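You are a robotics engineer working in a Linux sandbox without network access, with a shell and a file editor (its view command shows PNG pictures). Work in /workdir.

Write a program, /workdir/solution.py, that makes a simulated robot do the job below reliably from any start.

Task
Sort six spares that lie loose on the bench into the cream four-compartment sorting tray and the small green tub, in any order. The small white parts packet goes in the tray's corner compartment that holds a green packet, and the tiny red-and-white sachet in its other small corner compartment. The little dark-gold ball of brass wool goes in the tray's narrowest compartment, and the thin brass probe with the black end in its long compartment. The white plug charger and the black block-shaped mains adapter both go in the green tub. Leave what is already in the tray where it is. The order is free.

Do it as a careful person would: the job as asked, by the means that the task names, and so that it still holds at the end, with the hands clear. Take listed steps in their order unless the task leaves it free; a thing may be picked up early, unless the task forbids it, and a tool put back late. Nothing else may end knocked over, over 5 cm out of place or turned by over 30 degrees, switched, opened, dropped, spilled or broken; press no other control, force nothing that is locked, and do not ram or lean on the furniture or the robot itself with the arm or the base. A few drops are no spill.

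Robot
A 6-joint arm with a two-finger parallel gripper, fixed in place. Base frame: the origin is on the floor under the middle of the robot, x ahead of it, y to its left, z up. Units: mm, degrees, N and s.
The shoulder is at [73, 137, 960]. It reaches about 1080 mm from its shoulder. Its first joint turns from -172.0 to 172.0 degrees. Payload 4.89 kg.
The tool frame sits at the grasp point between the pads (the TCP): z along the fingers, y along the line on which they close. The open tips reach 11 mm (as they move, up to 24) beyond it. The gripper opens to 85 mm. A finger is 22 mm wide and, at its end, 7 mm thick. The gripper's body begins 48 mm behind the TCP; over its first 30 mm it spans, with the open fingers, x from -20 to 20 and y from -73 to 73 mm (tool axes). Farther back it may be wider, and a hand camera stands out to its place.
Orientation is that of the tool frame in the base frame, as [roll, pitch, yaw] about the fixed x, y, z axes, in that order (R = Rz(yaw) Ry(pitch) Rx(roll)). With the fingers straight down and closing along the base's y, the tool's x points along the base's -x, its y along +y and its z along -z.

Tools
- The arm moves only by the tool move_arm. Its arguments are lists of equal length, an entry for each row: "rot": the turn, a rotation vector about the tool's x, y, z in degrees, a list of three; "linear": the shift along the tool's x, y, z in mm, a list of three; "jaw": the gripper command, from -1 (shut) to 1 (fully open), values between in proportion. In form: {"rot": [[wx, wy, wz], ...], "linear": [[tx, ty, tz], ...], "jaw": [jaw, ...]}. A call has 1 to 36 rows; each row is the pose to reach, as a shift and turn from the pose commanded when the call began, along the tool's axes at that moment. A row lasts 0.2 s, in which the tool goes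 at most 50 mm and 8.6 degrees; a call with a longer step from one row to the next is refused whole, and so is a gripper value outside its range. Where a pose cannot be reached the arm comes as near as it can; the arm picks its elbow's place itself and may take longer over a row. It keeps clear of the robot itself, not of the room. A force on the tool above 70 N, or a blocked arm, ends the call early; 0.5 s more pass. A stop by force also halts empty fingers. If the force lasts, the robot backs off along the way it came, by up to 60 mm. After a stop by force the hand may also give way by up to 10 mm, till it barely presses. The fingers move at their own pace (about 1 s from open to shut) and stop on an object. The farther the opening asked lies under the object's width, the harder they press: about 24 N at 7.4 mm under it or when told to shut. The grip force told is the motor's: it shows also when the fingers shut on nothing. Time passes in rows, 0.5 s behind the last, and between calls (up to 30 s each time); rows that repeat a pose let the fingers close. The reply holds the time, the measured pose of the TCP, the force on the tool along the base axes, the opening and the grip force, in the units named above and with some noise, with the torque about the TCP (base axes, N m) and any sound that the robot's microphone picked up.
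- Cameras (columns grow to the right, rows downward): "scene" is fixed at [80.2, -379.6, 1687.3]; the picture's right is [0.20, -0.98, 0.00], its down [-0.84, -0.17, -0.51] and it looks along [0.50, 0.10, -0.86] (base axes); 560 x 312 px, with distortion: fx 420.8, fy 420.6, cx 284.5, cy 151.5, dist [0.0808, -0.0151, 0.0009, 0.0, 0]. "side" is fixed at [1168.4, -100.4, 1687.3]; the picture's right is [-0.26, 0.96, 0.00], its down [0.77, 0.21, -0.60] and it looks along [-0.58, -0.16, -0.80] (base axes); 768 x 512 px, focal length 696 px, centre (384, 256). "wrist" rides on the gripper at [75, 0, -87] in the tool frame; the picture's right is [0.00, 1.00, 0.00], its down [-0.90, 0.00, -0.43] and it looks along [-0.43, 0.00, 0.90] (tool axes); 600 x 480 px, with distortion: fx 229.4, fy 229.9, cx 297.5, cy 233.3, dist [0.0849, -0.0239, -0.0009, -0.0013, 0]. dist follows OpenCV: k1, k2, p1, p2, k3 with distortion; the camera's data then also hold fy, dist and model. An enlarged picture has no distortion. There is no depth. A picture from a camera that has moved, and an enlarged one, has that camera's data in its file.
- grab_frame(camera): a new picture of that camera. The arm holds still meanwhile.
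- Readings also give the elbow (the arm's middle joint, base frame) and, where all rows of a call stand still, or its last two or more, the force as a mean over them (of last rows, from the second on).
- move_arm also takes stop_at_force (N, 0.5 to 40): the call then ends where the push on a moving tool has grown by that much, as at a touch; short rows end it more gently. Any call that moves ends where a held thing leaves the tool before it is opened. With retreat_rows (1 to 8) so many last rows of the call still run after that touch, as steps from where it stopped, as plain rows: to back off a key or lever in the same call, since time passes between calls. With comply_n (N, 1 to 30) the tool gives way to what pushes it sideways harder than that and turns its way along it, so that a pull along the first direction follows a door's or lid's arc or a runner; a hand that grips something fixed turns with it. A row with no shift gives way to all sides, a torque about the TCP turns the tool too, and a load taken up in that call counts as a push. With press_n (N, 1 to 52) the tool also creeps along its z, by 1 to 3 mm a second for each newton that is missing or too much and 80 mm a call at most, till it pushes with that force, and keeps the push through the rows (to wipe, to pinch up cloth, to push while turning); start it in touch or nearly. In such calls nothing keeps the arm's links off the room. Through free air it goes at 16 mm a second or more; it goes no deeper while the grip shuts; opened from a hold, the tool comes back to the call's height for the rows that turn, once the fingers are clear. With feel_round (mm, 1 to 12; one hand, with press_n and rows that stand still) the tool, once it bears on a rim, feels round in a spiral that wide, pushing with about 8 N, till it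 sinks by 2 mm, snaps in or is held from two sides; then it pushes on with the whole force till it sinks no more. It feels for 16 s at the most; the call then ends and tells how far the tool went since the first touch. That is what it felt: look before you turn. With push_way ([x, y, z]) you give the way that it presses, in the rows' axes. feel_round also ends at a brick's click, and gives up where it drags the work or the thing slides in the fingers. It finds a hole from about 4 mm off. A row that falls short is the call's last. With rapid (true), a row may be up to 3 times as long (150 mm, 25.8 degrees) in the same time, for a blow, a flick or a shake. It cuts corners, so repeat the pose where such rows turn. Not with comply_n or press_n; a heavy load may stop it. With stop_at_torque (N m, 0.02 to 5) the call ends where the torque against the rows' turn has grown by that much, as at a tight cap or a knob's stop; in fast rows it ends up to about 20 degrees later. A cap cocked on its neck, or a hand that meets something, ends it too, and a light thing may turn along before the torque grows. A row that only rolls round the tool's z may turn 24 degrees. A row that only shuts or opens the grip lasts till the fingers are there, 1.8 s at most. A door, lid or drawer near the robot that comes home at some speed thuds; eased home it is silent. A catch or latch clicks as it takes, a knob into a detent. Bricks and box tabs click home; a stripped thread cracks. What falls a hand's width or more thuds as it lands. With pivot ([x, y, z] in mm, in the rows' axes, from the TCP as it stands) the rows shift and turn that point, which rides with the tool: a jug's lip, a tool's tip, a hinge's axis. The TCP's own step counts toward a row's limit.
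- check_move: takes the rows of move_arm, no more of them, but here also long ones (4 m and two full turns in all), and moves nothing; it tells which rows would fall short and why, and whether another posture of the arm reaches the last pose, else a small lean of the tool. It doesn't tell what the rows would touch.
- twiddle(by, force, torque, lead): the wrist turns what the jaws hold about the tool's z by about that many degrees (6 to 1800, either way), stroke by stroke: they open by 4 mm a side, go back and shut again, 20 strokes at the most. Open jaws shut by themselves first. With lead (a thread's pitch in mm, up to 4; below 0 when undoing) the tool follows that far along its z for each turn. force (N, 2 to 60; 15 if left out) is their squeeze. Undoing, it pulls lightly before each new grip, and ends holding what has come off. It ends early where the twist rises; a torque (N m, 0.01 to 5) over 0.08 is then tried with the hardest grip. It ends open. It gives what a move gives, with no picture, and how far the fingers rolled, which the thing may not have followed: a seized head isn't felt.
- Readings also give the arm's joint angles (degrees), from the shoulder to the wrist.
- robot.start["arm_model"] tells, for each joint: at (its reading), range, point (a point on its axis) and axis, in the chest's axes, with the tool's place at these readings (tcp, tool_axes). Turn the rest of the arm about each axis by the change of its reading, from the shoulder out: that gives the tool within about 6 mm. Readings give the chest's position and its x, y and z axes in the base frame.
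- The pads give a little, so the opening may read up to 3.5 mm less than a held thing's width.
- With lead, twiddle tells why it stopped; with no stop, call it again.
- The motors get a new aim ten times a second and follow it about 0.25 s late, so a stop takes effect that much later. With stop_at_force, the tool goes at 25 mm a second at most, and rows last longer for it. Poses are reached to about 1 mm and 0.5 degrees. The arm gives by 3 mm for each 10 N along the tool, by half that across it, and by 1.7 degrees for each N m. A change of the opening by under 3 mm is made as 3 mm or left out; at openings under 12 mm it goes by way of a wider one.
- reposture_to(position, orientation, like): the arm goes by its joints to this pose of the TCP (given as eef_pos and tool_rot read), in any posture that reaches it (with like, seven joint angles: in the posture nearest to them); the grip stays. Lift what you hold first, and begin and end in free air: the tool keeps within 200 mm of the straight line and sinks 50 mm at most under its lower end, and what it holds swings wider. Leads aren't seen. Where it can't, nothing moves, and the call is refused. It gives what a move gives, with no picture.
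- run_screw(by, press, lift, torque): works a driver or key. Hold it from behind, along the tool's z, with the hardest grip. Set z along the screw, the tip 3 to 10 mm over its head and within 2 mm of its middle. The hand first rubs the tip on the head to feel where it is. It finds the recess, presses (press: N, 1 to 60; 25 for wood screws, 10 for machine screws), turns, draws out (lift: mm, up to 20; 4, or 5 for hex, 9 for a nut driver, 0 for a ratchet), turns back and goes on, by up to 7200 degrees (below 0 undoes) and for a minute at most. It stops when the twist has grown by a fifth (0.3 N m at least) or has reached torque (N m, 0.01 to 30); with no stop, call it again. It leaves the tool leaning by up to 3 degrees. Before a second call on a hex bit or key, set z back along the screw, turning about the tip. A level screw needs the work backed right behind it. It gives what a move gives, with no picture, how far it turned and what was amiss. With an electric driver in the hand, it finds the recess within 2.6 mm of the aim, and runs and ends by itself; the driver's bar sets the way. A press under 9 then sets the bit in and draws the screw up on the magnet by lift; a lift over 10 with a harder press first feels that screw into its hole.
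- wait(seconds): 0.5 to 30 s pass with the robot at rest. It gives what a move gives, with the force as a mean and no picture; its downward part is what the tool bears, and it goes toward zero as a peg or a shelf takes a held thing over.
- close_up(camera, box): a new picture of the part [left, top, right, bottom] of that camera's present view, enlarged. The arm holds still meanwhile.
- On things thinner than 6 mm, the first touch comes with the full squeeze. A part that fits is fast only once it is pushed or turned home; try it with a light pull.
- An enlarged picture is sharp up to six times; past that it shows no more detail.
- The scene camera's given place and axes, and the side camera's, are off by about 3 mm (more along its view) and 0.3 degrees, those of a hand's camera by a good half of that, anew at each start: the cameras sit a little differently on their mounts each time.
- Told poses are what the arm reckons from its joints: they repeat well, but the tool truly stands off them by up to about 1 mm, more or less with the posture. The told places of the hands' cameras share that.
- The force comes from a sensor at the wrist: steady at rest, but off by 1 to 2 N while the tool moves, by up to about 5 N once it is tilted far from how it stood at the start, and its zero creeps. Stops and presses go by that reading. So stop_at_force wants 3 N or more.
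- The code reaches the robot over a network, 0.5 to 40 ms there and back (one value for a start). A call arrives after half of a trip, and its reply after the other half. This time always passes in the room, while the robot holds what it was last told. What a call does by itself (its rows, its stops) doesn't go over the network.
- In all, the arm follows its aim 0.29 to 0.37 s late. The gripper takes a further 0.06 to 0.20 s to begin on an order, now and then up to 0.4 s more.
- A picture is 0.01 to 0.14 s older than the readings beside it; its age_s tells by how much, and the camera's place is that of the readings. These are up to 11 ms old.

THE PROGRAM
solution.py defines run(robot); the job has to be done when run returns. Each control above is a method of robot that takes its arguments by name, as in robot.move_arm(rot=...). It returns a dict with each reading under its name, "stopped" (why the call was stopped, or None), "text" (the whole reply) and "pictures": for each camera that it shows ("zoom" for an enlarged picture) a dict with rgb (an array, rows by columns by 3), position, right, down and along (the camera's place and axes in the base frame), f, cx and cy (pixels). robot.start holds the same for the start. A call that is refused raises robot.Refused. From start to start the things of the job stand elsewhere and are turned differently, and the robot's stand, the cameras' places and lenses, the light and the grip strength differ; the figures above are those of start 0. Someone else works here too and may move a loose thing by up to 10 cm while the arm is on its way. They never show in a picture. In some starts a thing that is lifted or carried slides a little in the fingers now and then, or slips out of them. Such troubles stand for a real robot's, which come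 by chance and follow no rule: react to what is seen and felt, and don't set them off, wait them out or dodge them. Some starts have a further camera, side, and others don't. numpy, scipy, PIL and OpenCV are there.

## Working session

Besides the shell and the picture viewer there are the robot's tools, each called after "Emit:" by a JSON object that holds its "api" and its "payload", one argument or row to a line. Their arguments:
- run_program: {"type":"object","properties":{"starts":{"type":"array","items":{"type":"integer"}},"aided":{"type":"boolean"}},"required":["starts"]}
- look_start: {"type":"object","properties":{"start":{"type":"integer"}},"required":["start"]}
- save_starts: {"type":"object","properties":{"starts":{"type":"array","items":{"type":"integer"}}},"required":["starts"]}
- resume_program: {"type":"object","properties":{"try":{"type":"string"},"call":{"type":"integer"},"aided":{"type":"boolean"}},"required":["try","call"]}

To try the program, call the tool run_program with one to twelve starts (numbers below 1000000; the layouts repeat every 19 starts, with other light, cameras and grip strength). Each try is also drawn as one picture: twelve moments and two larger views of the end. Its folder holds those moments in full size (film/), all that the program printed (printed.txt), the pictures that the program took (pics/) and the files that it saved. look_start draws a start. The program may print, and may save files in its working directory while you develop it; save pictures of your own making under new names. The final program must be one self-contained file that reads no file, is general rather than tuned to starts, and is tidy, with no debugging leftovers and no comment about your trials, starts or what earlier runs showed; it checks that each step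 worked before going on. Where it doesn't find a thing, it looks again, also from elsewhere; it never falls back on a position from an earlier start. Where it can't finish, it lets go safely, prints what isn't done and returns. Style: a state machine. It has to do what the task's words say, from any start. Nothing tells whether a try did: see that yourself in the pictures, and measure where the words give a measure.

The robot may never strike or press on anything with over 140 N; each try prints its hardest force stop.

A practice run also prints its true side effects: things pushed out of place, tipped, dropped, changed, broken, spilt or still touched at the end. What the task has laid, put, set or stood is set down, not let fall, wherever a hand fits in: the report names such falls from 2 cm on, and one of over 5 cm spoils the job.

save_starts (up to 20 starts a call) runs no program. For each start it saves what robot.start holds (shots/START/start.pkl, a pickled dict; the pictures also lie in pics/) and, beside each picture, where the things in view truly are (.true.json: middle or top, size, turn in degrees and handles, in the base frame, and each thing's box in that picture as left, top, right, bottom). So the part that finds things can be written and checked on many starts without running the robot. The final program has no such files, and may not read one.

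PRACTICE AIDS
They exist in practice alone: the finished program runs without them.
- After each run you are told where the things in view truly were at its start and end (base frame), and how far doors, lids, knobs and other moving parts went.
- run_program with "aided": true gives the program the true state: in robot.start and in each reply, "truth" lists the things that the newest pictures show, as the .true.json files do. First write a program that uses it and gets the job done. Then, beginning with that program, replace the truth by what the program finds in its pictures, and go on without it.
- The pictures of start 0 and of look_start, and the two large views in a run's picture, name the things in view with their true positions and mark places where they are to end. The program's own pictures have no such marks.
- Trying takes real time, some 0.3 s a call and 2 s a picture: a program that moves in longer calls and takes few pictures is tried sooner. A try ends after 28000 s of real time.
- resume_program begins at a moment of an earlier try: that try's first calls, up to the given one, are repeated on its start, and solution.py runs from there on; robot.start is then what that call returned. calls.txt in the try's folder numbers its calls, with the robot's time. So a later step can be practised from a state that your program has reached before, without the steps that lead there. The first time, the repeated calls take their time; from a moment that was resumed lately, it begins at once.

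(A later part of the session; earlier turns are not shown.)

Emit:
{"api": "run_program", "payload": {
  "starts": [135,136,137,138,139,140,141,142,143,144]
}}

```text
start 135: the program ran to its end; ended at 344 s after 202 calls; force stops 0; side effects: none; picture: runs/037_start135/film.png
truly, at the start (base frame, mm): plug charger middle [564.0, -182.0, 762.0], turned -145.0 degrees; green tub top [778.0, 0.0, 752.0], turned -135.0 degrees; mains adapter middle [666.0, 7.0, 763.0], turned -127.0 degrees; brass wool ball middle [448.0, -247.0, 760.0], turned 167.0 degrees; front middle compartment top [661.0, -394.0, 752.0], turned -144.0 degrees; brass probe middle [655.0, -103.0, 754.0], turned -135.0 degrees; long back compartment top [719.0, -471.0, 752.0], turned -144.0 degrees; paste sachet middle [635.0, -204.0, 752.0], turned 9.0 degrees; front left compartment top [718.0, -352.0, 752.0], turned -144.0 degrees; narrow parts packet middle [465.0, -161.0, 759.0], turned 31.0 degrees; front right compartment top [605.0, -435.0, 752.0], turned -144.0 degrees; top storage box front latch middle [528.0, -681.0, 938.0], turned to 0.0 degrees (shut 0.0, open 80.0); middle storage box front latch middle [530.0, -661.0, 906.0], turned to 0.0 degrees (shut 0.0, open 80.0); separator power switch middle [425.0, -613.0, 796.0], turned to -12.0 degrees (shut -12.0, open 12.0); vacuum button middle [401.0, -637.0, 796.0], slid to -0.0 (shut 0.0, open 2.0); bottom storage box front latch middle [530.0, -648.0, 873.0], turned to 0.0 degrees (shut 0.0, open 80.0)
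truly, at the end (base frame, mm): plug charger middle [773.0, -3.0, 774.0], turned 45.0 degrees; green tub top [778.0, 1.0, 752.0], turned -135.0 degrees; mains adapter middle [800.0, 19.0, 765.0], turned 135.0 degrees; brass wool ball middle [642.0, -378.0, 763.0], turned -128.0 degrees; front middle compartment top [661.0, -394.0, 752.0], turned -144.0 degrees; brass probe middle [683.0, -493.0, 756.0], turned -84.0 degrees; long back compartment top [720.0, -471.0, 752.0], turned -144.0 degrees; paste sachet middle [695.0, -352.0, 755.0], turned 43.0 degrees; front left compartment top [719.0, -352.0, 752.0], turned -144.0 degrees; narrow parts packet middle [591.0, -418.0, 761.0], turned -54.0 degrees; front right compartment top [605.0, -435.0, 752.0], turned -144.0 degrees; charging board middle [716.0, -473.0, 755.0], turned -125.0 degrees; charging board middle [730.0, -468.0, 753.0], turned -52.0 degrees; sorting tray middle [687.0, -426.0, 762.0], turned -144.0 degrees; camera cover middle [685.0, -417.0, 755.0], turned -53.0 degrees; camera cover middle [682.0, -416.0, 753.0], turned -46.0 degrees
truly, parts that move: top storage box front latch turns from 0 (shut) to 80 (open) degrees: 0 at the start, 0 to 0 on the way, 0 at the end; middle storage box front latch turns from 0 (shut) to 80 (open) degrees: 0 at the start, 0 to 0 on the way, 0 at the end; separator power switch turns from -12 (shut) to 12 (open) degrees: -12 at the start, -12 to -12 on the way, -12 at the end; vacuum button slides from 0 (shut) to 2 (open) mm: -0 at the start, -0 to -0 on the way, -0 at the end; bottom storage box front latch turns from 0 (shut) to 80 (open) degrees: 0 at the start, 0 to 0 on the way, 0 at the end; top storage box back latch turns from 0 (shut) to 80 (open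) degrees: 0 at the start, 0 to 0 on the way, 0 at the end; middle storage box back latch turns from 0 (shut) to 80 (open) degrees: 0 at the start, 0 to 0 on the way, 0 at the end; temperature up key slides from 0 (shut) to 2 (open) mm: -0 at the start, -0 to -0 on the way, -0 at the end
CARRY: Slipped 
all six spares are sorted

start 136: the program ran to its end; ended at 311 s after 185 calls; force stops 0; side effects: none; picture: runs/037_start136/film.png
truly, at the start (base frame, mm): plug charger middle [564.0, -242.0, 762.0], turned 70.0 degrees; green tub top [813.0, -35.0, 752.0], turned -135.0 degrees; mains adapter middle [728.0, 24.0, 763.0], turned -66.0 degrees; brass wool ball middle [644.0, -163.0, 760.0], turned 140.0 degrees; front middle compartment top [696.0, -429.0, 752.0], turned -144.0 degrees; brass probe middle [690.0, -138.0, 754.0], turned -135.0 degrees; long back compartment top [755.0, -507.0, 752.0], turned -144.0 degrees; paste sachet middle [525.0, -79.0, 752.0], turned -35.0 degrees; front left compartment top [753.0, -388.0, 752.0], turned -144.0 degrees; narrow parts packet middle [384.0, -248.0, 759.0], turned 161.0 degrees; front right compartment top [640.0, -470.0, 752.0], turned -144.0 degrees
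truly, at the end (base frame, mm): plug charger middle [807.0, -41.0, 773.0], turned 45.0 degrees; green tub top [813.0, -35.0, 752.0], turned -135.0 degrees; mains adapter middle [832.0, -14.0, 765.0], turned -45.0 degrees; brass wool ball middle [677.0, -414.0, 763.0], turned -165.0 degrees; front middle compartment top [696.0, -430.0, 752.0], turned -144.0 degrees; brass probe middle [717.0, -531.0, 756.0], turned -84.0 degrees; long back compartment top [755.0, -507.0, 752.0], turned -144.0 degrees; paste sachet middle [730.0, -387.0, 755.0], turned 43.0 degrees; front left compartment top [754.0, -388.0, 752.0], turned -144.0 degrees; narrow parts packet middle [626.0, -455.0, 761.0], turned 126.0 degrees; front right compartment top [640.0, -470.0, 752.0], turned -144.0 degrees; charging board middle [751.0, -508.0, 755.0], turned -125.0 degrees; sorting tray middle [722.0, -461.0, 762.0], turned -144.0 degrees; charging board middle [765.0, -503.0, 753.0], turned -52.0 degrees; camera cover middle [720.0, -452.0, 755.0], turned -53.0 degrees; camera cover middle [717.0, -451.0, 753.0], turned -46.0 degrees
truly, parts that move: front carton flap turns from 0 (shut) to 190 (open) degrees: 172 at the start, 172 to 172 on the way, 172 at the end; carton lid turns from 0 (shut) to 200 (open) degrees: 187.2 at the start, 187.2 to 187.2 on the way, 187.2 at the end
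CARRY: Slipped 
all six spares are sorted

start 137: the program ran to its end; ended at 316 s after 206 calls; force stops 0; side effects: none; picture: runs/037_start137/film.png
truly, at the start (base frame, mm): plug charger middle [619.0, -337.0, 762.0], turned 95.0 degrees; green tub top [849.0, -71.0, 752.0], turned -135.0 degrees; mains adapter middle [807.0, -152.0, 763.0], turned 128.0 degrees; brass wool ball middle [480.0, -281.0, 760.0], turned 51.0 degrees; front middle compartment top [731.0, -465.0, 752.0], turned -144.0 degrees; brass probe middle [726.0, -174.0, 754.0], turned -135.0 degrees; long back compartment top [790.0, -542.0, 752.0], turned -144.0 degrees; paste sachet middle [695.0, -102.0, 752.0], turned -140.0 degrees; front left compartment top [789.0, -423.0, 752.0], turned -144.0 degrees; narrow parts packet middle [638.0, -56.0, 759.0], turned 74.0 degrees; front right compartment top [675.0, -505.0, 752.0], turned -144.0 degrees; good parts tub middle [849.0, -71.0, 770.0], turned -135.0 degrees
truly, at the end (base frame, mm): plug charger middle [844.0, -76.0, 773.0], turned 45.0 degrees; green tub top [849.0, -70.0, 752.0], turned -135.0 degrees; mains adapter middle [870.0, -51.0, 765.0], turned 136.0 degrees; brass wool ball middle [713.0, -450.0, 763.0], turned 117.0 degrees; front middle compartment top [731.0, -465.0, 752.0], turned -144.0 degrees; brass probe middle [753.0, -565.0, 756.0], turned -84.0 degrees; long back compartment top [790.0, -542.0, 752.0], turned -144.0 degrees; paste sachet middle [764.0, -421.0, 755.0], turned -136.0 degrees; front left compartment top [789.0, -423.0, 752.0], turned -144.0 degrees; narrow parts packet middle [663.0, -490.0, 761.0], turned 127.0 degrees; front right compartment top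 [675.0, -505.0, 752.0], turned -144.0 degrees; sorting tray middle [757.0, -496.0, 762.0], turned -144.0 degrees; charging board middle [786.0, -543.0, 755.0], turned -125.0 degrees; camera cover middle [756.0, -487.0, 755.0], turned -53.0 degrees; camera cover middle [752.0, -487.0, 753.0], turned -46.0 degrees; charging board middle [800.0, -539.0, 753.0], turned -52.0 degrees
truly, parts that move: front carton flap turns from 0 (shut) to 190 (open) degrees: 172 at the start, 172 to 172 on the way, 172 at the end; top storage box front latch turns from 0 (shut) to 80 (open) degrees: 0 at the start, 0 to 0 on the way, 0 at the end; middle storage box front latch turns from 0 (shut) to 80 (open) degrees: 0 at the start, 0 to 0 on the way, 0 at the end; bottom storage box front latch turns from 0 (shut) to 80 (open) degrees: 0 at the start, 0 to 0 on the way, 0 at the end; middle storage box lid turns from 0 (shut) to 170 (open) degrees: -0 at the start, -0 to -0 on the way, -0 at the end; temperature up key slides from 0 (shut) to 2 (open) mm: -0 at the start, -0 to -0 on the way, -0 at the end; separator power switch turns from -12 (shut) to 12 (open) degrees: -12 at the start, -12 to -12 on the way, -12 at the end; vacuum button slides from 0 (shut) to 2 (open) mm: -0 at the start, -0 to -0 on the way, -0 at the end
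all six spares are sorted

start 138: the program ran to its end; ended at 285 s after 167 calls; force stops 0; side effects: none; picture: runs/037_start138/film.png
truly, at the start (base frame, mm): plug charger middle [564.0, -322.0, 762.0], turned -82.0 degrees; green tub top [813.0, -35.0, 752.0], turned -135.0 degrees; mains adapter middle [701.0, -218.0, 763.0], turned 162.0 degrees; brass wool ball middle [597.0, -228.0, 760.0], turned 177.0 degrees; front middle compartment top [696.0, -429.0, 752.0], turned -144.0 degrees; brass probe middle [690.0, -138.0, 754.0], turned -135.0 degrees; long back compartment top [755.0, -507.0, 752.0], turned -144.0 degrees; paste sachet middle [465.0, -265.0, 752.0], turned 87.0 degrees; front left compartment top [753.0, -388.0, 752.0], turned -144.0 degrees; narrow parts packet middle [394.0, -233.0, 759.0], turned 66.0 degrees; front right compartment top [640.0, -470.0, 752.0], turned -144.0 degrees; good parts tub middle [813.0, -35.0, 770.0], turned -135.0 degrees
truly, at the end (base frame, mm): plug charger middle [807.0, -42.0, 773.0], turned 45.0 degrees; green tub top [813.0, -35.0, 752.0], turned -135.0 degrees; mains adapter middle [833.0, -15.0, 765.0], turned 136.0 degrees; brass wool ball middle [677.0, -414.0, 763.0], turned -133.0 degrees; front middle compartment top [696.0, -430.0, 752.0], turned -144.0 degrees; brass probe middle [718.0, -531.0, 756.0], turned -84.0 degrees; long back compartment top [755.0, -507.0, 752.0], turned -144.0 degrees; paste sachet middle [723.0, -376.0, 756.0], turned -152.0 degrees; front left compartment top [753.0, -388.0, 752.0], turned -144.0 degrees; narrow parts packet middle [630.0, -449.0, 761.0], turned 126.0 degrees; front right compartment top [640.0, -470.0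, 752.0], turned -144.0 degrees; charging board middle [751.0, -508.0, 755.0], turned -125.0 degrees; sorting tray middle [721.0, -461.0, 762.0], turned -144.0 degrees; charging board middle [765.0, -503.0, 753.0], turned -52.0 degrees; camera cover middle [720.0, -452.0, 755.0], turned -53.0 degrees; camera cover middle [717.0, -451.0, 753.0], turned -46.0 degrees
truly, parts that move: front carton flap turns from 0 (shut) to 190 (open) degrees: 172 at the start, 172 to 172 on the way, 172 at the end; carton lid turns from 0 (shut) to 200 (open) degrees: 187.2 at the start, 187.2 to 187.2 on the way, 187.2 at the end
all six spares are sorted

start 139: the program ran to its end; ended at 362 s after 208 calls; force stops 0; side effects: none; picture: runs/037_start139/film.png
truly, at the start (base frame, mm): plug charger middle [396.0, -335.0, 762.0], turned -130.0 degrees; green tub top [742.0, -35.0, 752.0], turned -135.0 degrees; mains adapter middle [521.0, -25.0, 763.0], turned 169.0 degrees; brass wool ball middle [397.0, -261.0, 760.0], turned 85.0 degrees; front middle compartment top [625.0, -429.0, 752.0], turned -144.0 degrees; brass probe middle [619.0, -138.0, 754.0], turned -135.0 degrees; long back compartment top [684.0, -507.0, 752.0], turned -144.0 degrees; paste sachet middle [624.0, -242.0, 752.0], turned -168.0 degrees; front left compartment top [683.0, -388.0, 752.0], turned -144.0 degrees; narrow parts packet middle [443.0, -195.0, 759.0], turned 168.0 degrees; front right compartment top [569.0, -470.0, 752.0], turned -144.0 degrees; antenna strip middle [632.0, -407.0, 753.0], turned -60.0 degrees; SIM tray middle [684.0, -358.0, 755.0], turned -65.0 degrees; SIM tray middle [685.0, -376.0, 753.0], turned -63.0 degrees; short parts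 packet middle [586.0, -493.0, 761.0], turned -135.0 degrees; SIM tray middle [695.0, -365.0, 755.0], turned -65.0 degrees
truly, at the end (base frame, mm): plug charger middle [737.0, -41.0, 773.0], turned 45.0 degrees; green tub top [743.0, -35.0, 752.0], turned -135.0 degrees; mains adapter middle [762.0, -14.0, 765.0], turned 135.0 degrees; brass wool ball middle [606.0, -413.0, 763.0], turned 151.0 degrees; front middle compartment top [625.0, -429.0, 752.0], turned -144.0 degrees; brass probe middle [723.0, -499.0, 757.0], turned 121.0 degrees; long back compartment top [684.0, -507.0, 752.0], turned -144.0 degrees; paste sachet middle [660.0, -385.0, 755.0], turned -136.0 degrees; front left compartment top [683.0, -388.0, 752.0], turned -144.0 degrees; narrow parts packet middle [555.0, -455.0, 761.0], turned 125.0 degrees; front right compartment top [569.0, -470.0, 752.0], turned -144.0 degrees; charging board middle [680.0, -508.0, 755.0], turned -125.0 degrees; sorting tray middle [651.0, -461.0, 762.0], turned -144.0 degrees; charging board middle [694.0, -504.0, 753.0], turned -52.0 degrees; camera cover middle [650.0, -452.0, 755.0], turned -53.0 degrees; camera cover middle [646.0, -451.0, 753.0], turned -46.0 degrees
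truly, parts that move: top storage box front latch turns from 0 (shut) to 80 (open) degrees: 0 at the start, 0 to 0 on the way, 0 at the end; middle storage box front latch turns from 0 (shut) to 80 (open) degrees: 0 at the start, 0 to 0 on the way, 0 at the end; bottom storage box front latch turns from 0 (shut) to 80 (open) degrees: 0 at the start, 0 to 0 on the way, 0 at the end; top storage box back latch turns from 0 (shut) to 80 (open) degrees: 0 at the start, 0 to 0 on the way, 0 at the end; temperature up key slides from 0 (shut) to 2 (open) mm: -0 at the start, -0 to -0 on the way, -0 at the end; top storage box lid turns from 0 (shut) to 170 (open) degrees: -0 at the start, -0 to -0 on the way, -0 at the end; middle storage box lid turns from 0 (shut) to 170 (open) degrees: -0 at the start, -0 to -0 on the way, -0 at the end; front carton flap turns from 0 (shut) to 190 (open) degrees: 172 at the start, 172 to 172 on the way, 172 at the end
the fingers shut to 0.0 mm, not on the probe
all six spares are sorted

start 140: the program ran to its end; ended at 287 s after 177 calls; force stops 0; side effects: none; picture: runs/037_start140/film.png
truly, at the start (base frame, mm): plug charger middle [661.0, -254.0, 762.0], turned -127.0 degrees; green tub top [813.0, -35.0, 752.0], turned -135.0 degrees; mains adapter middle [656.0, -7.0, 763.0], turned -87.0 degrees; brass wool ball middle [490.0, -165.0, 760.0], turned 10.0 degrees; front middle compartment top [696.0, -429.0, 752.0], turned -144.0 degrees; brass probe middle [690.0, -138.0, 754.0], turned -135.0 degrees; long back compartment top [755.0, -507.0, 752.0], turned -144.0 degrees; paste sachet middle [740.0, -95.0, 752.0], turned -171.0 degrees; front left compartment top [753.0, -388.0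, 752.0], turned -144.0 degrees; narrow parts packet middle [564.0, -105.0, 759.0], turned 95.0 degrees; front right compartment top [640.0, -470.0, 752.0], turned -144.0 degrees; top storage box front latch middle [563.0, -716.0, 938.0], turned to 0.0 degrees (shut 0.0, open 80.0); middle storage box front latch middle [565.0, -696.0, 906.0], turned to 0.0 degrees (shut 0.0, open 80.0); temperature up key middle [481.0, -628.0, 802.0], slid to -0.0 (shut 0.0, open 2.0); bottom storage box front latch middle [566.0, -683.0, 873.0], turned to 0.0 degrees (shut 0.0, open 80.0); separator power switch middle [460.0, -649.0, 796.0], turned to -12.0 degrees (shut -12.0, open 12.0)
truly, at the end (base frame, mm): plug charger middle [808.0, -40.0, 773.0], turned 46.0 degrees; green tub top [813.0, -35.0, 752.0], turned -135.0 degrees; mains adapter middle [833.0, -15.0, 765.0], turned -45.0 degrees; brass wool ball middle [676.0, -414.0, 763.0], turned 62.0 degrees; front middle compartment top [696.0, -429.0, 752.0], turned -144.0 degrees; brass probe middle [717.0, -529.0, 756.0], turned -84.0 degrees; long back compartment top [755.0, -507.0, 752.0], turned -144.0 degrees; paste sachet middle [729.0, -385.0, 755.0], turned -137.0 degrees; front left compartment top [753.0, -388.0, 752.0], turned -144.0 degrees; narrow parts packet middle [627.0, -455.0, 761.0], turned 126.0 degrees; front right compartment top [640.0, -470.0, 752.0], turned -144.0 degrees; charging board middle [751.0, -508.0, 755.0], turned -125.0 degrees; sorting tray middle [721.0, -461.0, 762.0], turned -144.0 degrees; charging board middle [765.0, -503.0, 753.0], turned -52.0 degrees; camera cover middle [720.0, -452.0, 755.0], turned -53.0 degrees; camera cover middle [717.0, -451.0, 753.0], turned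 -46.0 degrees
truly, parts that move: top storage box front latch turns from 0 (shut) to 80 (open) degrees: 0 at the start, 0 to 0 on the way, 0 at the end; middle storage box front latch turns from 0 (shut) to 80 (open) degrees: 0 at the start, 0 to 0 on the way, 0 at the end; temperature up key slides from 0 (shut) to 2 (open) mm: -0 at the start, -0 to -0 on the way, -0 at the end; bottom storage box front latch turns from 0 (shut) to 80 (open) degrees: 0 at the start, 0 to 0 on the way, 0 at the end; separator power switch turns from -12 (shut) to 12 (open) degrees: -12 at the start, -12 to -12 on the way, -12 at the end; middle storage box lid turns from 0 (shut) to 170 (open) degrees: -0 at the start, -0 to -0 on the way, -0 at the end; top storage box back latch turns from 0 (shut) to 80 (open) degrees: 0 at the start, 0 to 0 on the way, 0 at the end; temperature down key slides from 0 (shut) to 2 (open) mm: -0 at the start, -0 to -0 on the way, -0 at the end
all six spares are sorted

start 141: the program ran to its end; ended at 298 s after 192 calls; force stops 0; side effects: none; picture: runs/037_start141/film.png
truly, at the start (base frame, mm): plug charger middle [523.0, -344.0, 762.0], turned -100.0 degrees; green tub top [849.0, -71.0, 752.0], turned -135.0 degrees; mains adapter middle [801.0, -2.0, 763.0], turned -16.0 degrees; brass wool ball middle [561.0, -439.0, 760.0], turned -15.0 degrees; front middle compartment top [731.0, -465.0, 752.0], turned -144.0 degrees; brass probe middle [726.0, -174.0, 754.0], turned -135.0 degrees; long back compartment top [790.0, -542.0, 752.0], turned -144.0 degrees; paste sachet middle [641.0, -223.0, 752.0], turned -120.0 degrees; front left compartment top [789.0, -423.0, 752.0], turned -144.0 degrees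; narrow parts packet middle [536.0, -165.0, 759.0], turned -41.0 degrees; front right compartment top [675.0, -505.0, 752.0], turned -144.0 degrees; good parts tub middle [849.0, -71.0, 770.0], turned -135.0 degrees
truly, at the end (base frame, mm): plug charger middle [841.0, -78.0, 773.0], turned 46.0 degrees; green tub top [848.0, -71.0, 752.0], turned -135.0 degrees; mains adapter middle [867.0, -50.0, 765.0], turned -45.0 degrees; brass wool ball middle [710.0, -450.0, 763.0], turned 66.0 degrees; front middle compartment top [731.0, -465.0, 752.0], turned -144.0 degrees; brass probe middle [752.0, -566.0, 756.0], turned -84.0 degrees; long back compartment top [790.0, -542.0, 752.0], turned -144.0 degrees; paste sachet middle [763.0, -421.0, 755.0], turned 44.0 degrees; front left compartment top [789.0, -423.0, 752.0], turned -144.0 degrees; narrow parts packet middle [660.0, -491.0, 761.0], turned -54.0 degrees; front right compartment top [675.0, -505.0, 752.0], turned -144.0 degrees; sorting tray middle [757.0, -496.0, 762.0], turned -144.0 degrees; charging board middle [786.0, -543.0, 755.0], turned -125.0 degrees; camera cover middle [756.0, -487.0, 755.0], turned -53.0 degrees; charging board middle [800.0, -539.0, 753.0], turned -52.0 degrees; camera cover middle [752.0, -487.0, 753.0], turned -46.0 degrees
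truly, parts that move: middle storage box front latch turns from 0 (shut) to 80 (open) degrees: 0 at the start, 0 to 0 on the way, 0 at the end; top storage box front latch turns from 0 (shut) to 80 (open) degrees: 0 at the start, 0 to 0 on the way, 0 at the end; bottom storage box front latch turns from 0 (shut) to 80 (open) degrees: 0 at the start, 0 to 0 on the way, 0 at the end; temperature up key slides from 0 (shut) to 2 (open) mm: -0 at the start, -0 to -0 on the way, -0 at the end; top storage box lid turns from 0 (shut) to 170 (open) degrees: -0 at the start, -0 to -0 on the way, -0 at the end; middle storage box lid turns from 0 (shut) to 170 (open) degrees: -0 at the start, -0 to -0 on the way, -0 at the end; front carton flap turns from 0 (shut) to 190 (open) degrees: 172 at the start, 172 to 172 on the way, 172 at the end; carton lid turns from 0 (shut) to 200 (open) degrees: 187.2 at the start, 187.2 to 187.2 on the way, 187.2 at the end
all six spares are sorted

start 142: the program ran to its end; ended at 269 s after 168 calls; force stops 0; side effects: none; picture: runs/037_start142/film.png
truly, at the start (base frame, mm): plug charger middle [516.0, -368.0, 762.0], turned -125.0 degrees; green tub top [778.0, -71.0, 752.0], turned -135.0 degrees; mains adapter middle [733.0, 75.0, 763.0], turned 166.0 degrees; brass wool ball middle [528.0, -274.0, 760.0], turned -125.0 degrees; front middle compartment top [661.0, -465.0, 752.0], turned -144.0 degrees; brass probe middle [655.0, -174.0, 754.0], turned -135.0 degrees; long back compartment top [719.0, -542.0, 752.0], turned -144.0 degrees; paste sachet middle [737.0, -179.0, 752.0], turned 180.0 degrees; front left compartment top [718.0, -423.0, 752.0], turned -144.0 degrees; narrow parts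 packet middle [489.0, -117.0, 759.0], turned 20.0 degrees; front right compartment top [605.0, -505.0, 752.0], turned -144.0 degrees; antenna strip middle [667.0, -443.0, 753.0], turned -60.0 degrees; SIM tray middle [719.0, -393.0, 755.0], turned -65.0 degrees; charging board middle [776.0, -303.0, 755.0], turned -135.0 degrees; SIM tray middle [720.0, -411.0, 753.0], turned -63.0 degrees; SIM tray middle [730.0, -400.0, 755.0], turned -65.0 degrees
truly, at the end (base frame, mm): plug charger middle [774.0, -74.0, 774.0], turned 45.0 degrees; green tub top [778.0, -70.0, 752.0], turned -135.0 degrees; mains adapter middle [798.0, -49.0, 765.0], turned 135.0 degrees; brass wool ball middle [641.0, -450.0, 763.0], turned -60.0 degrees; front middle compartment top [661.0, -465.0, 752.0], turned -144.0 degrees; brass probe middle [684.0, -566.0, 756.0], turned -84.0 degrees; long back compartment top [719.0, -542.0, 752.0], turned -144.0 degrees; paste sachet middle [694.0, -420.0, 755.0], turned -137.0 degrees; front left compartment top [718.0, -423.0, 752.0], turned -144.0 degrees; narrow parts packet middle [591.0, -489.0, 761.0], turned -53.0 degrees; front right compartment top [605.0, -505.0, 752.0], turned -144.0 degrees; charging board middle [715.0, -543.0, 755.0], turned -125.0 degrees; charging board middle [730.0, -539.0, 753.0], turned -52.0 degrees; sorting tray middle [686.0, -496.0, 762.0], turned -144.0 degrees; camera cover middle [685.0, -487.0, 755.0], turned -53.0 degrees; camera cover middle [682.0, -487.0, 753.0], turned -46.0 degrees
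truly, parts that move: carton lid turns from 0 (shut) to 200 (open) degrees: 187.2 at the start, 187.2 to 187.2 on the way, 187.2 at the end; front carton flap turns from 0 (shut) to 190 (open) degrees: 172 at the start, 172 to 172 on the way, 172 at the end
all six spares are sorted

start 143: the program ran to its end; ended at 274 s after 175 calls; force stops 0; side effects: none; picture: runs/037_start143/film.png
truly, at the start (base frame, mm): plug charger middle [643.0, -170.0, 762.0], turned -76.0 degrees; green tub top [813.0, -35.0, 752.0], turned -135.0 degrees; mains adapter middle [754.0, 113.0, 763.0], turned 162.0 degrees; brass wool ball middle [509.0, -382.0, 760.0], turned -97.0 degrees; front middle compartment top [696.0, -429.0, 752.0], turned -144.0 degrees; brass probe middle [690.0, -138.0, 754.0], turned -135.0 degrees; long back compartment top [755.0, -507.0, 752.0], turned -144.0 degrees; paste sachet middle [402.0, -252.0, 752.0], turned -77.0 degrees; front left compartment top [753.0, -388.0, 752.0], turned -144.0 degrees; narrow parts packet middle [699.0, -235.0, 759.0], turned 9.0 degrees; front right compartment top [640.0, -470.0, 752.0], turned -144.0 degrees; good parts tub middle [813.0, -35.0, 770.0], turned -135.0 degrees; shield can middle [858.0, -215.0, 757.0], turned 175.0 degrees; charging board middle [867.0, -201.0, 754.0], turned -115.0 degrees; SIM tray middle [876.0, -192.0, 755.0], turned -65.0 degrees; SIM tray middle [889.0, -162.0, 751.0], turned -75.0 degrees
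truly, at the end (base frame, mm): plug charger middle [807.0, -43.0, 773.0], turned 45.0 degrees; green tub top [813.0, -36.0, 752.0], turned -134.0 degrees; mains adapter middle [833.0, -16.0, 765.0], turned 137.0 degrees; brass wool ball middle [676.0, -417.0, 763.0], turned -31.0 degrees; front middle compartment top [696.0, -429.0, 752.0], turned -144.0 degrees; brass probe middle [718.0, -531.0, 756.0], turned -84.0 degrees; long back compartment top [755.0, -507.0, 752.0], turned -144.0 degrees; paste sachet middle [730.0, -386.0, 755.0], turned 44.0 degrees; front left compartment top [753.0, -388.0, 752.0], turned -144.0 degrees; narrow parts packet middle [627.0, -455.0, 761.0], turned -54.0 degrees; front right compartment top [640.0, -470.0, 752.0], turned -144.0 degrees; charging board middle [751.0, -508.0, 755.0], turned -125.0 degrees; charging board middle [765.0, -503.0, 753.0], turned -52.0 degrees; sorting tray middle [721.0, -461.0, 762.0], turned -144.0 degrees; camera cover middle [720.0, -452.0, 755.0], turned -53.0 degrees; camera cover middle [717.0, -451.0, 753.0], turned -46.0 degrees
truly, parts that move: temperature up key slides from 0 (shut) to 2 (open) mm: -0 at the start, -0 to -0 on the way, -0 at the end; top storage box front latch turns from 0 (shut) to 80 (open) degrees: 0 at the start, 0 to 0 on the way, 0 at the end; middle storage box front latch turns from 0 (shut) to 80 (open) degrees: 0 at the start, 0 to 0 on the way, 0 at the end; bottom storage box front latch turns from 0 (shut) to 80 (open) degrees: 0 at the start, 0 to 0 on the way, 0 at the end; top storage box lid turns from 0 (shut) to 170 (open) degrees: -0 at the start, -0 to -0 on the way, -0 at the end; middle storage box lid turns from 0 (shut) to 170 (open) degrees: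 -0 at the start, -0 to -0 on the way, -0 at the end; front carton flap turns from 0 (shut) to 190 (open) degrees: 172 at the start, 172 to 172 on the way, 172 at the end; carton lid turns from 0 (shut) to 200 (open) degrees: 187.2 at the start, 187.2 to 187.2 on the way, 187.2 at the end
all six spares are sorted

start 144: the program ran to its end; ended at 345 s after 210 calls; force stops 0; side effects: none; picture: runs/037_start144/film.png
truly, at the start (base frame, mm): plug charger middle [550.0, -56.0, 762.0], turned -21.0 degrees; green tub top [813.0, -35.0, 752.0], turned -135.0 degrees; mains adapter middle [493.0, -125.0, 763.0], turned -124.0 degrees; brass wool ball middle [571.0, -330.0, 760.0], turned -22.0 degrees; front middle compartment top [696.0, -429.0, 752.0], turned -144.0 degrees; brass probe middle [690.0, -138.0, 754.0], turned -135.0 degrees; long back compartment top [755.0, -507.0, 752.0], turned -144.0 degrees; paste sachet middle [740.0, -134.0, 752.0], turned 180.0 degrees; front left compartment top [753.0, -388.0, 752.0], turned -144.0 degrees; narrow parts packet middle [397.0, -240.0, 759.0], turned -7.0 degrees; front right compartment top [640.0, -470.0, 752.0], turned -144.0 degrees; antenna strip middle [703.0, -407.0, 753.0], turned -60.0 degrees; short parts packet middle [657.0, -493.0, 761.0], turned -135.0 degrees; SIM tray middle [754.0, -358.0, 755.0], turned -65.0 degrees; SIM tray middle [755.0, -376.0, 753.0], turned -63.0 degrees; SIM tray middle [765.0, -365.0, 755.0], turned -65.0 degrees
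truly, at the end (base frame, mm): plug charger middle [807.0, -40.0, 773.0], turned 45.0 degrees; green tub top [813.0, -35.0, 752.0], turned -135.0 degrees; mains adapter middle [833.0, -14.0, 765.0], turned 135.0 degrees; brass wool ball middle [676.0, -413.0, 763.0], turned 45.0 degrees; front middle compartment top [696.0, -429.0, 752.0], turned -144.0 degrees; brass probe middle [718.0, -529.0, 756.0], turned -84.0 degrees; long back compartment top [755.0, -507.0, 752.0], turned -144.0 degrees; paste sachet middle [725.0, -379.0, 755.0], turned -145.0 degrees; front left compartment top [753.0, -388.0, 752.0], turned -144.0 degrees; narrow parts packet middle [626.0, -453.0, 761.0], turned -54.0 degrees; front right compartment top [640.0, -470.0, 752.0], turned -144.0 degrees; charging board middle [751.0, -508.0, 755.0], turned -125.0 degrees; sorting tray middle [721.0, -461.0, 762.0], turned -144.0 degrees; charging board middle [765.0, -503.0, 753.0], turned -52.0 degrees; camera cover middle [720.0, -452.0, 755.0], turned -53.0 degrees; camera cover middle [717.0, -451.0, 753.0], turned -46.0 degrees
truly, parts that move: top storage box front latch turns from 0 (shut) to 80 (open) degrees: 0 at the start, 0 to 0 on the way, 0 at the end; middle storage box front latch turns from 0 (shut) to 80 (open) degrees: 0 at the start, 0 to 0 on the way, 0 at the end; bottom storage box front latch turns from 0 (shut) to 80 (open) degrees: 0 at the start, 0 to 0 on the way, 0 at the end; middle storage box lid turns from 0 (shut) to 170 (open) degrees: -0 at the start, -0 to -0 on the way, -0 at the end; top storage box back latch turns from 0 (shut) to 80 (open) degrees: 0 at the start, 0 to 0 on the way, 0 at the end; temperature up key slides from 0 (shut) to 2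 (open) mm: -0 at the start, -0 to -0 on the way, -0 at the end; temperature down key slides from 0 (shut) to 2 (open) mm: -0 at the start, -0 to -0 on the way, -0 at the end; separator power switch turns from -12 (shut) to 12 (open) degrees: -12 at the start, -12 to -12 on the way, -12 at the end
the fingers shut to 14.3 mm, not on the sachet
all six spares are sorted
```

View /workdir/runs/037_start135/film.png

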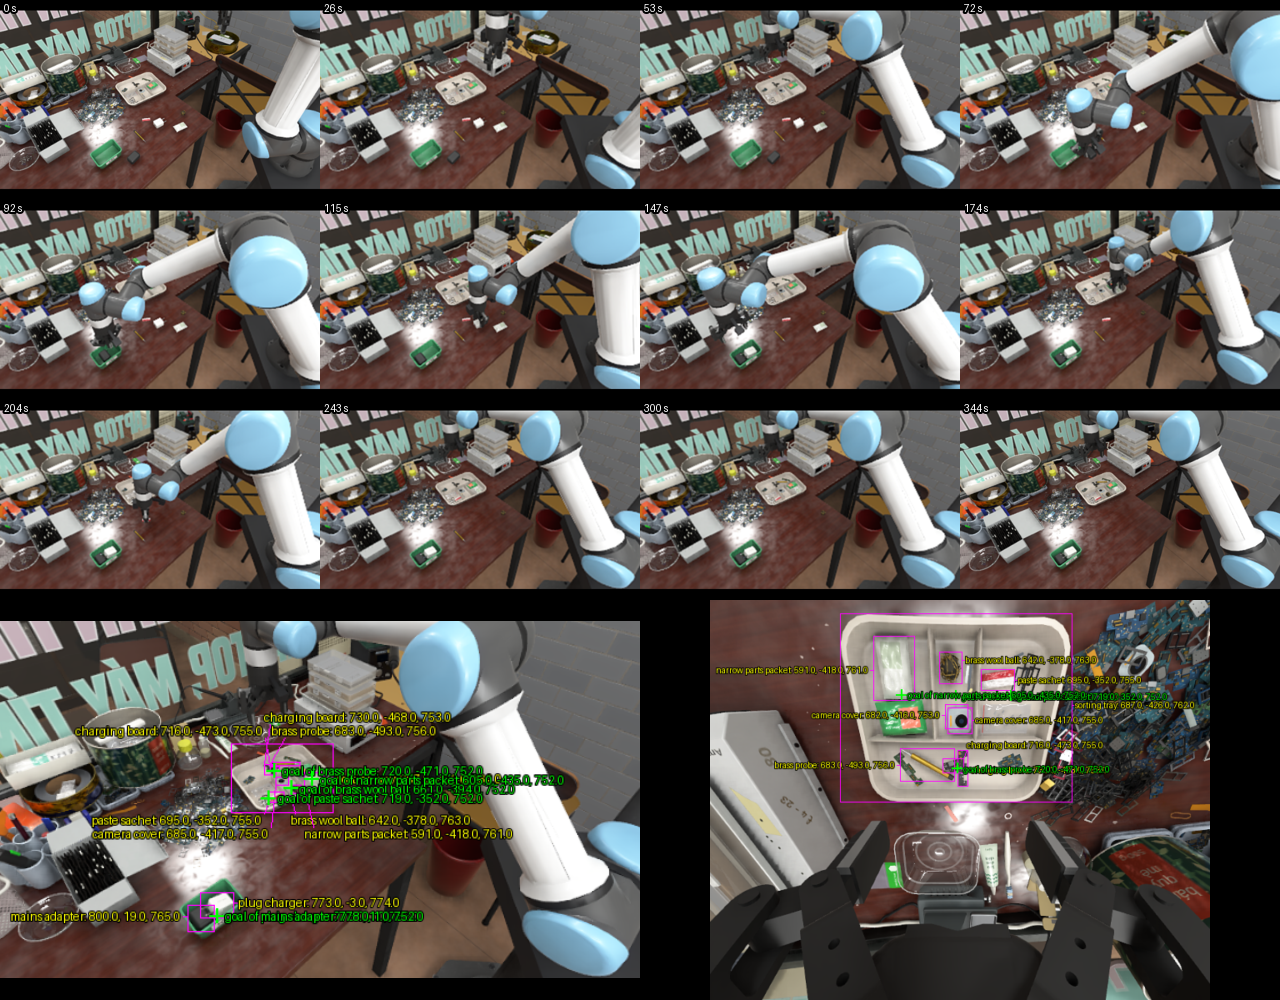

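```bash
cd /workdir; ls runs/037_start135 runs/037_start135/film; ls runs/037_start135/pics | tail -8; cat dev/mp.py
```

```text
runs/037_start135:
calls.txt
film
film.png
pics
printed.txt
solution.py

runs/037_start135/film:
00_0s.png
01_26s.png
02_53s.png
03_72s.png
04_92s.png
05_115s.png
06_147s.png
07_174s.png
08_204s.png
09_243s.png
10_300s.png
11_344s.png
221_wrist.json
221_wrist.png
231_zoom.json
231_zoom.png
234_zoom.json
234_zoom.png
237_zoom.json
237_zoom.png
import sys,glob,cv2,json,numpy as np
run=sys.argv[1]; a,b=int(sys.argv[2]),int(sys.argv[3]); W=int(sys.argv[4]) if len(sys.argv)>4 else 380
T=[]
for f in sorted(glob.glob(f'/workdir/runs/{run}/pics/*.png')):
    n=f.split('/')[-1][:-4]; k=int(n.split('_')[0])
    if a<=k<=b and k>0:
        im=cv2.resize(cv2.imread(f),(W,int(W*.8)),interpolation=cv2.INTER_AREA); j=json.load(open(f[:-3]+'json'))
        cv2.putText(im,f'{n} {np.round(j["position"]).astype(int).tolist()}',(5,16),0,0.5,(0,255,255),1); T.append(im)
c=1520//W
while len(T)%c: T.append(T[0]*0)
cv2.imwrite('/tmp/m.png',np.vstack([np.hstack(T[i:i+c]) for i in range(0,len(T),c)]))
```

```bash
cd /workdir; cat > dev/ends.py <<'E'
import sys,glob,cv2,numpy as np
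T=[]
for d in sorted(sum([glob.glob(f'/workdir/runs/{r}_start*') for r in sys.argv[1:]],[])):
    fs=sorted(glob.glob(d+'/pics/*zoom.png'))[-2:]
    ims=[cv2.resize(cv2.imread(f),(w,280),interpolation=cv2.INTER_AREA) for f,w in zip(fs,(350,400))]
    im=np.hstack(ims); cv2.putText(im,d.split('start')[-1],(5,22),0,0.8,(0,255,255),2); T.append(im)
while len(T)%2: T.append(T[0]*0)
cv2.imwrite('/tmp/m.png',np.vstack([np.hstack(T[i:i+2]) for i in range(0,len(T),2)]))
E
python3 dev/ends.py 037; grep -n -i -E "left|stop" runs/037_start135/calls.txt runs/037_start136/calls.txt | grep -v stop_at | head
```

```text
(no output)
```

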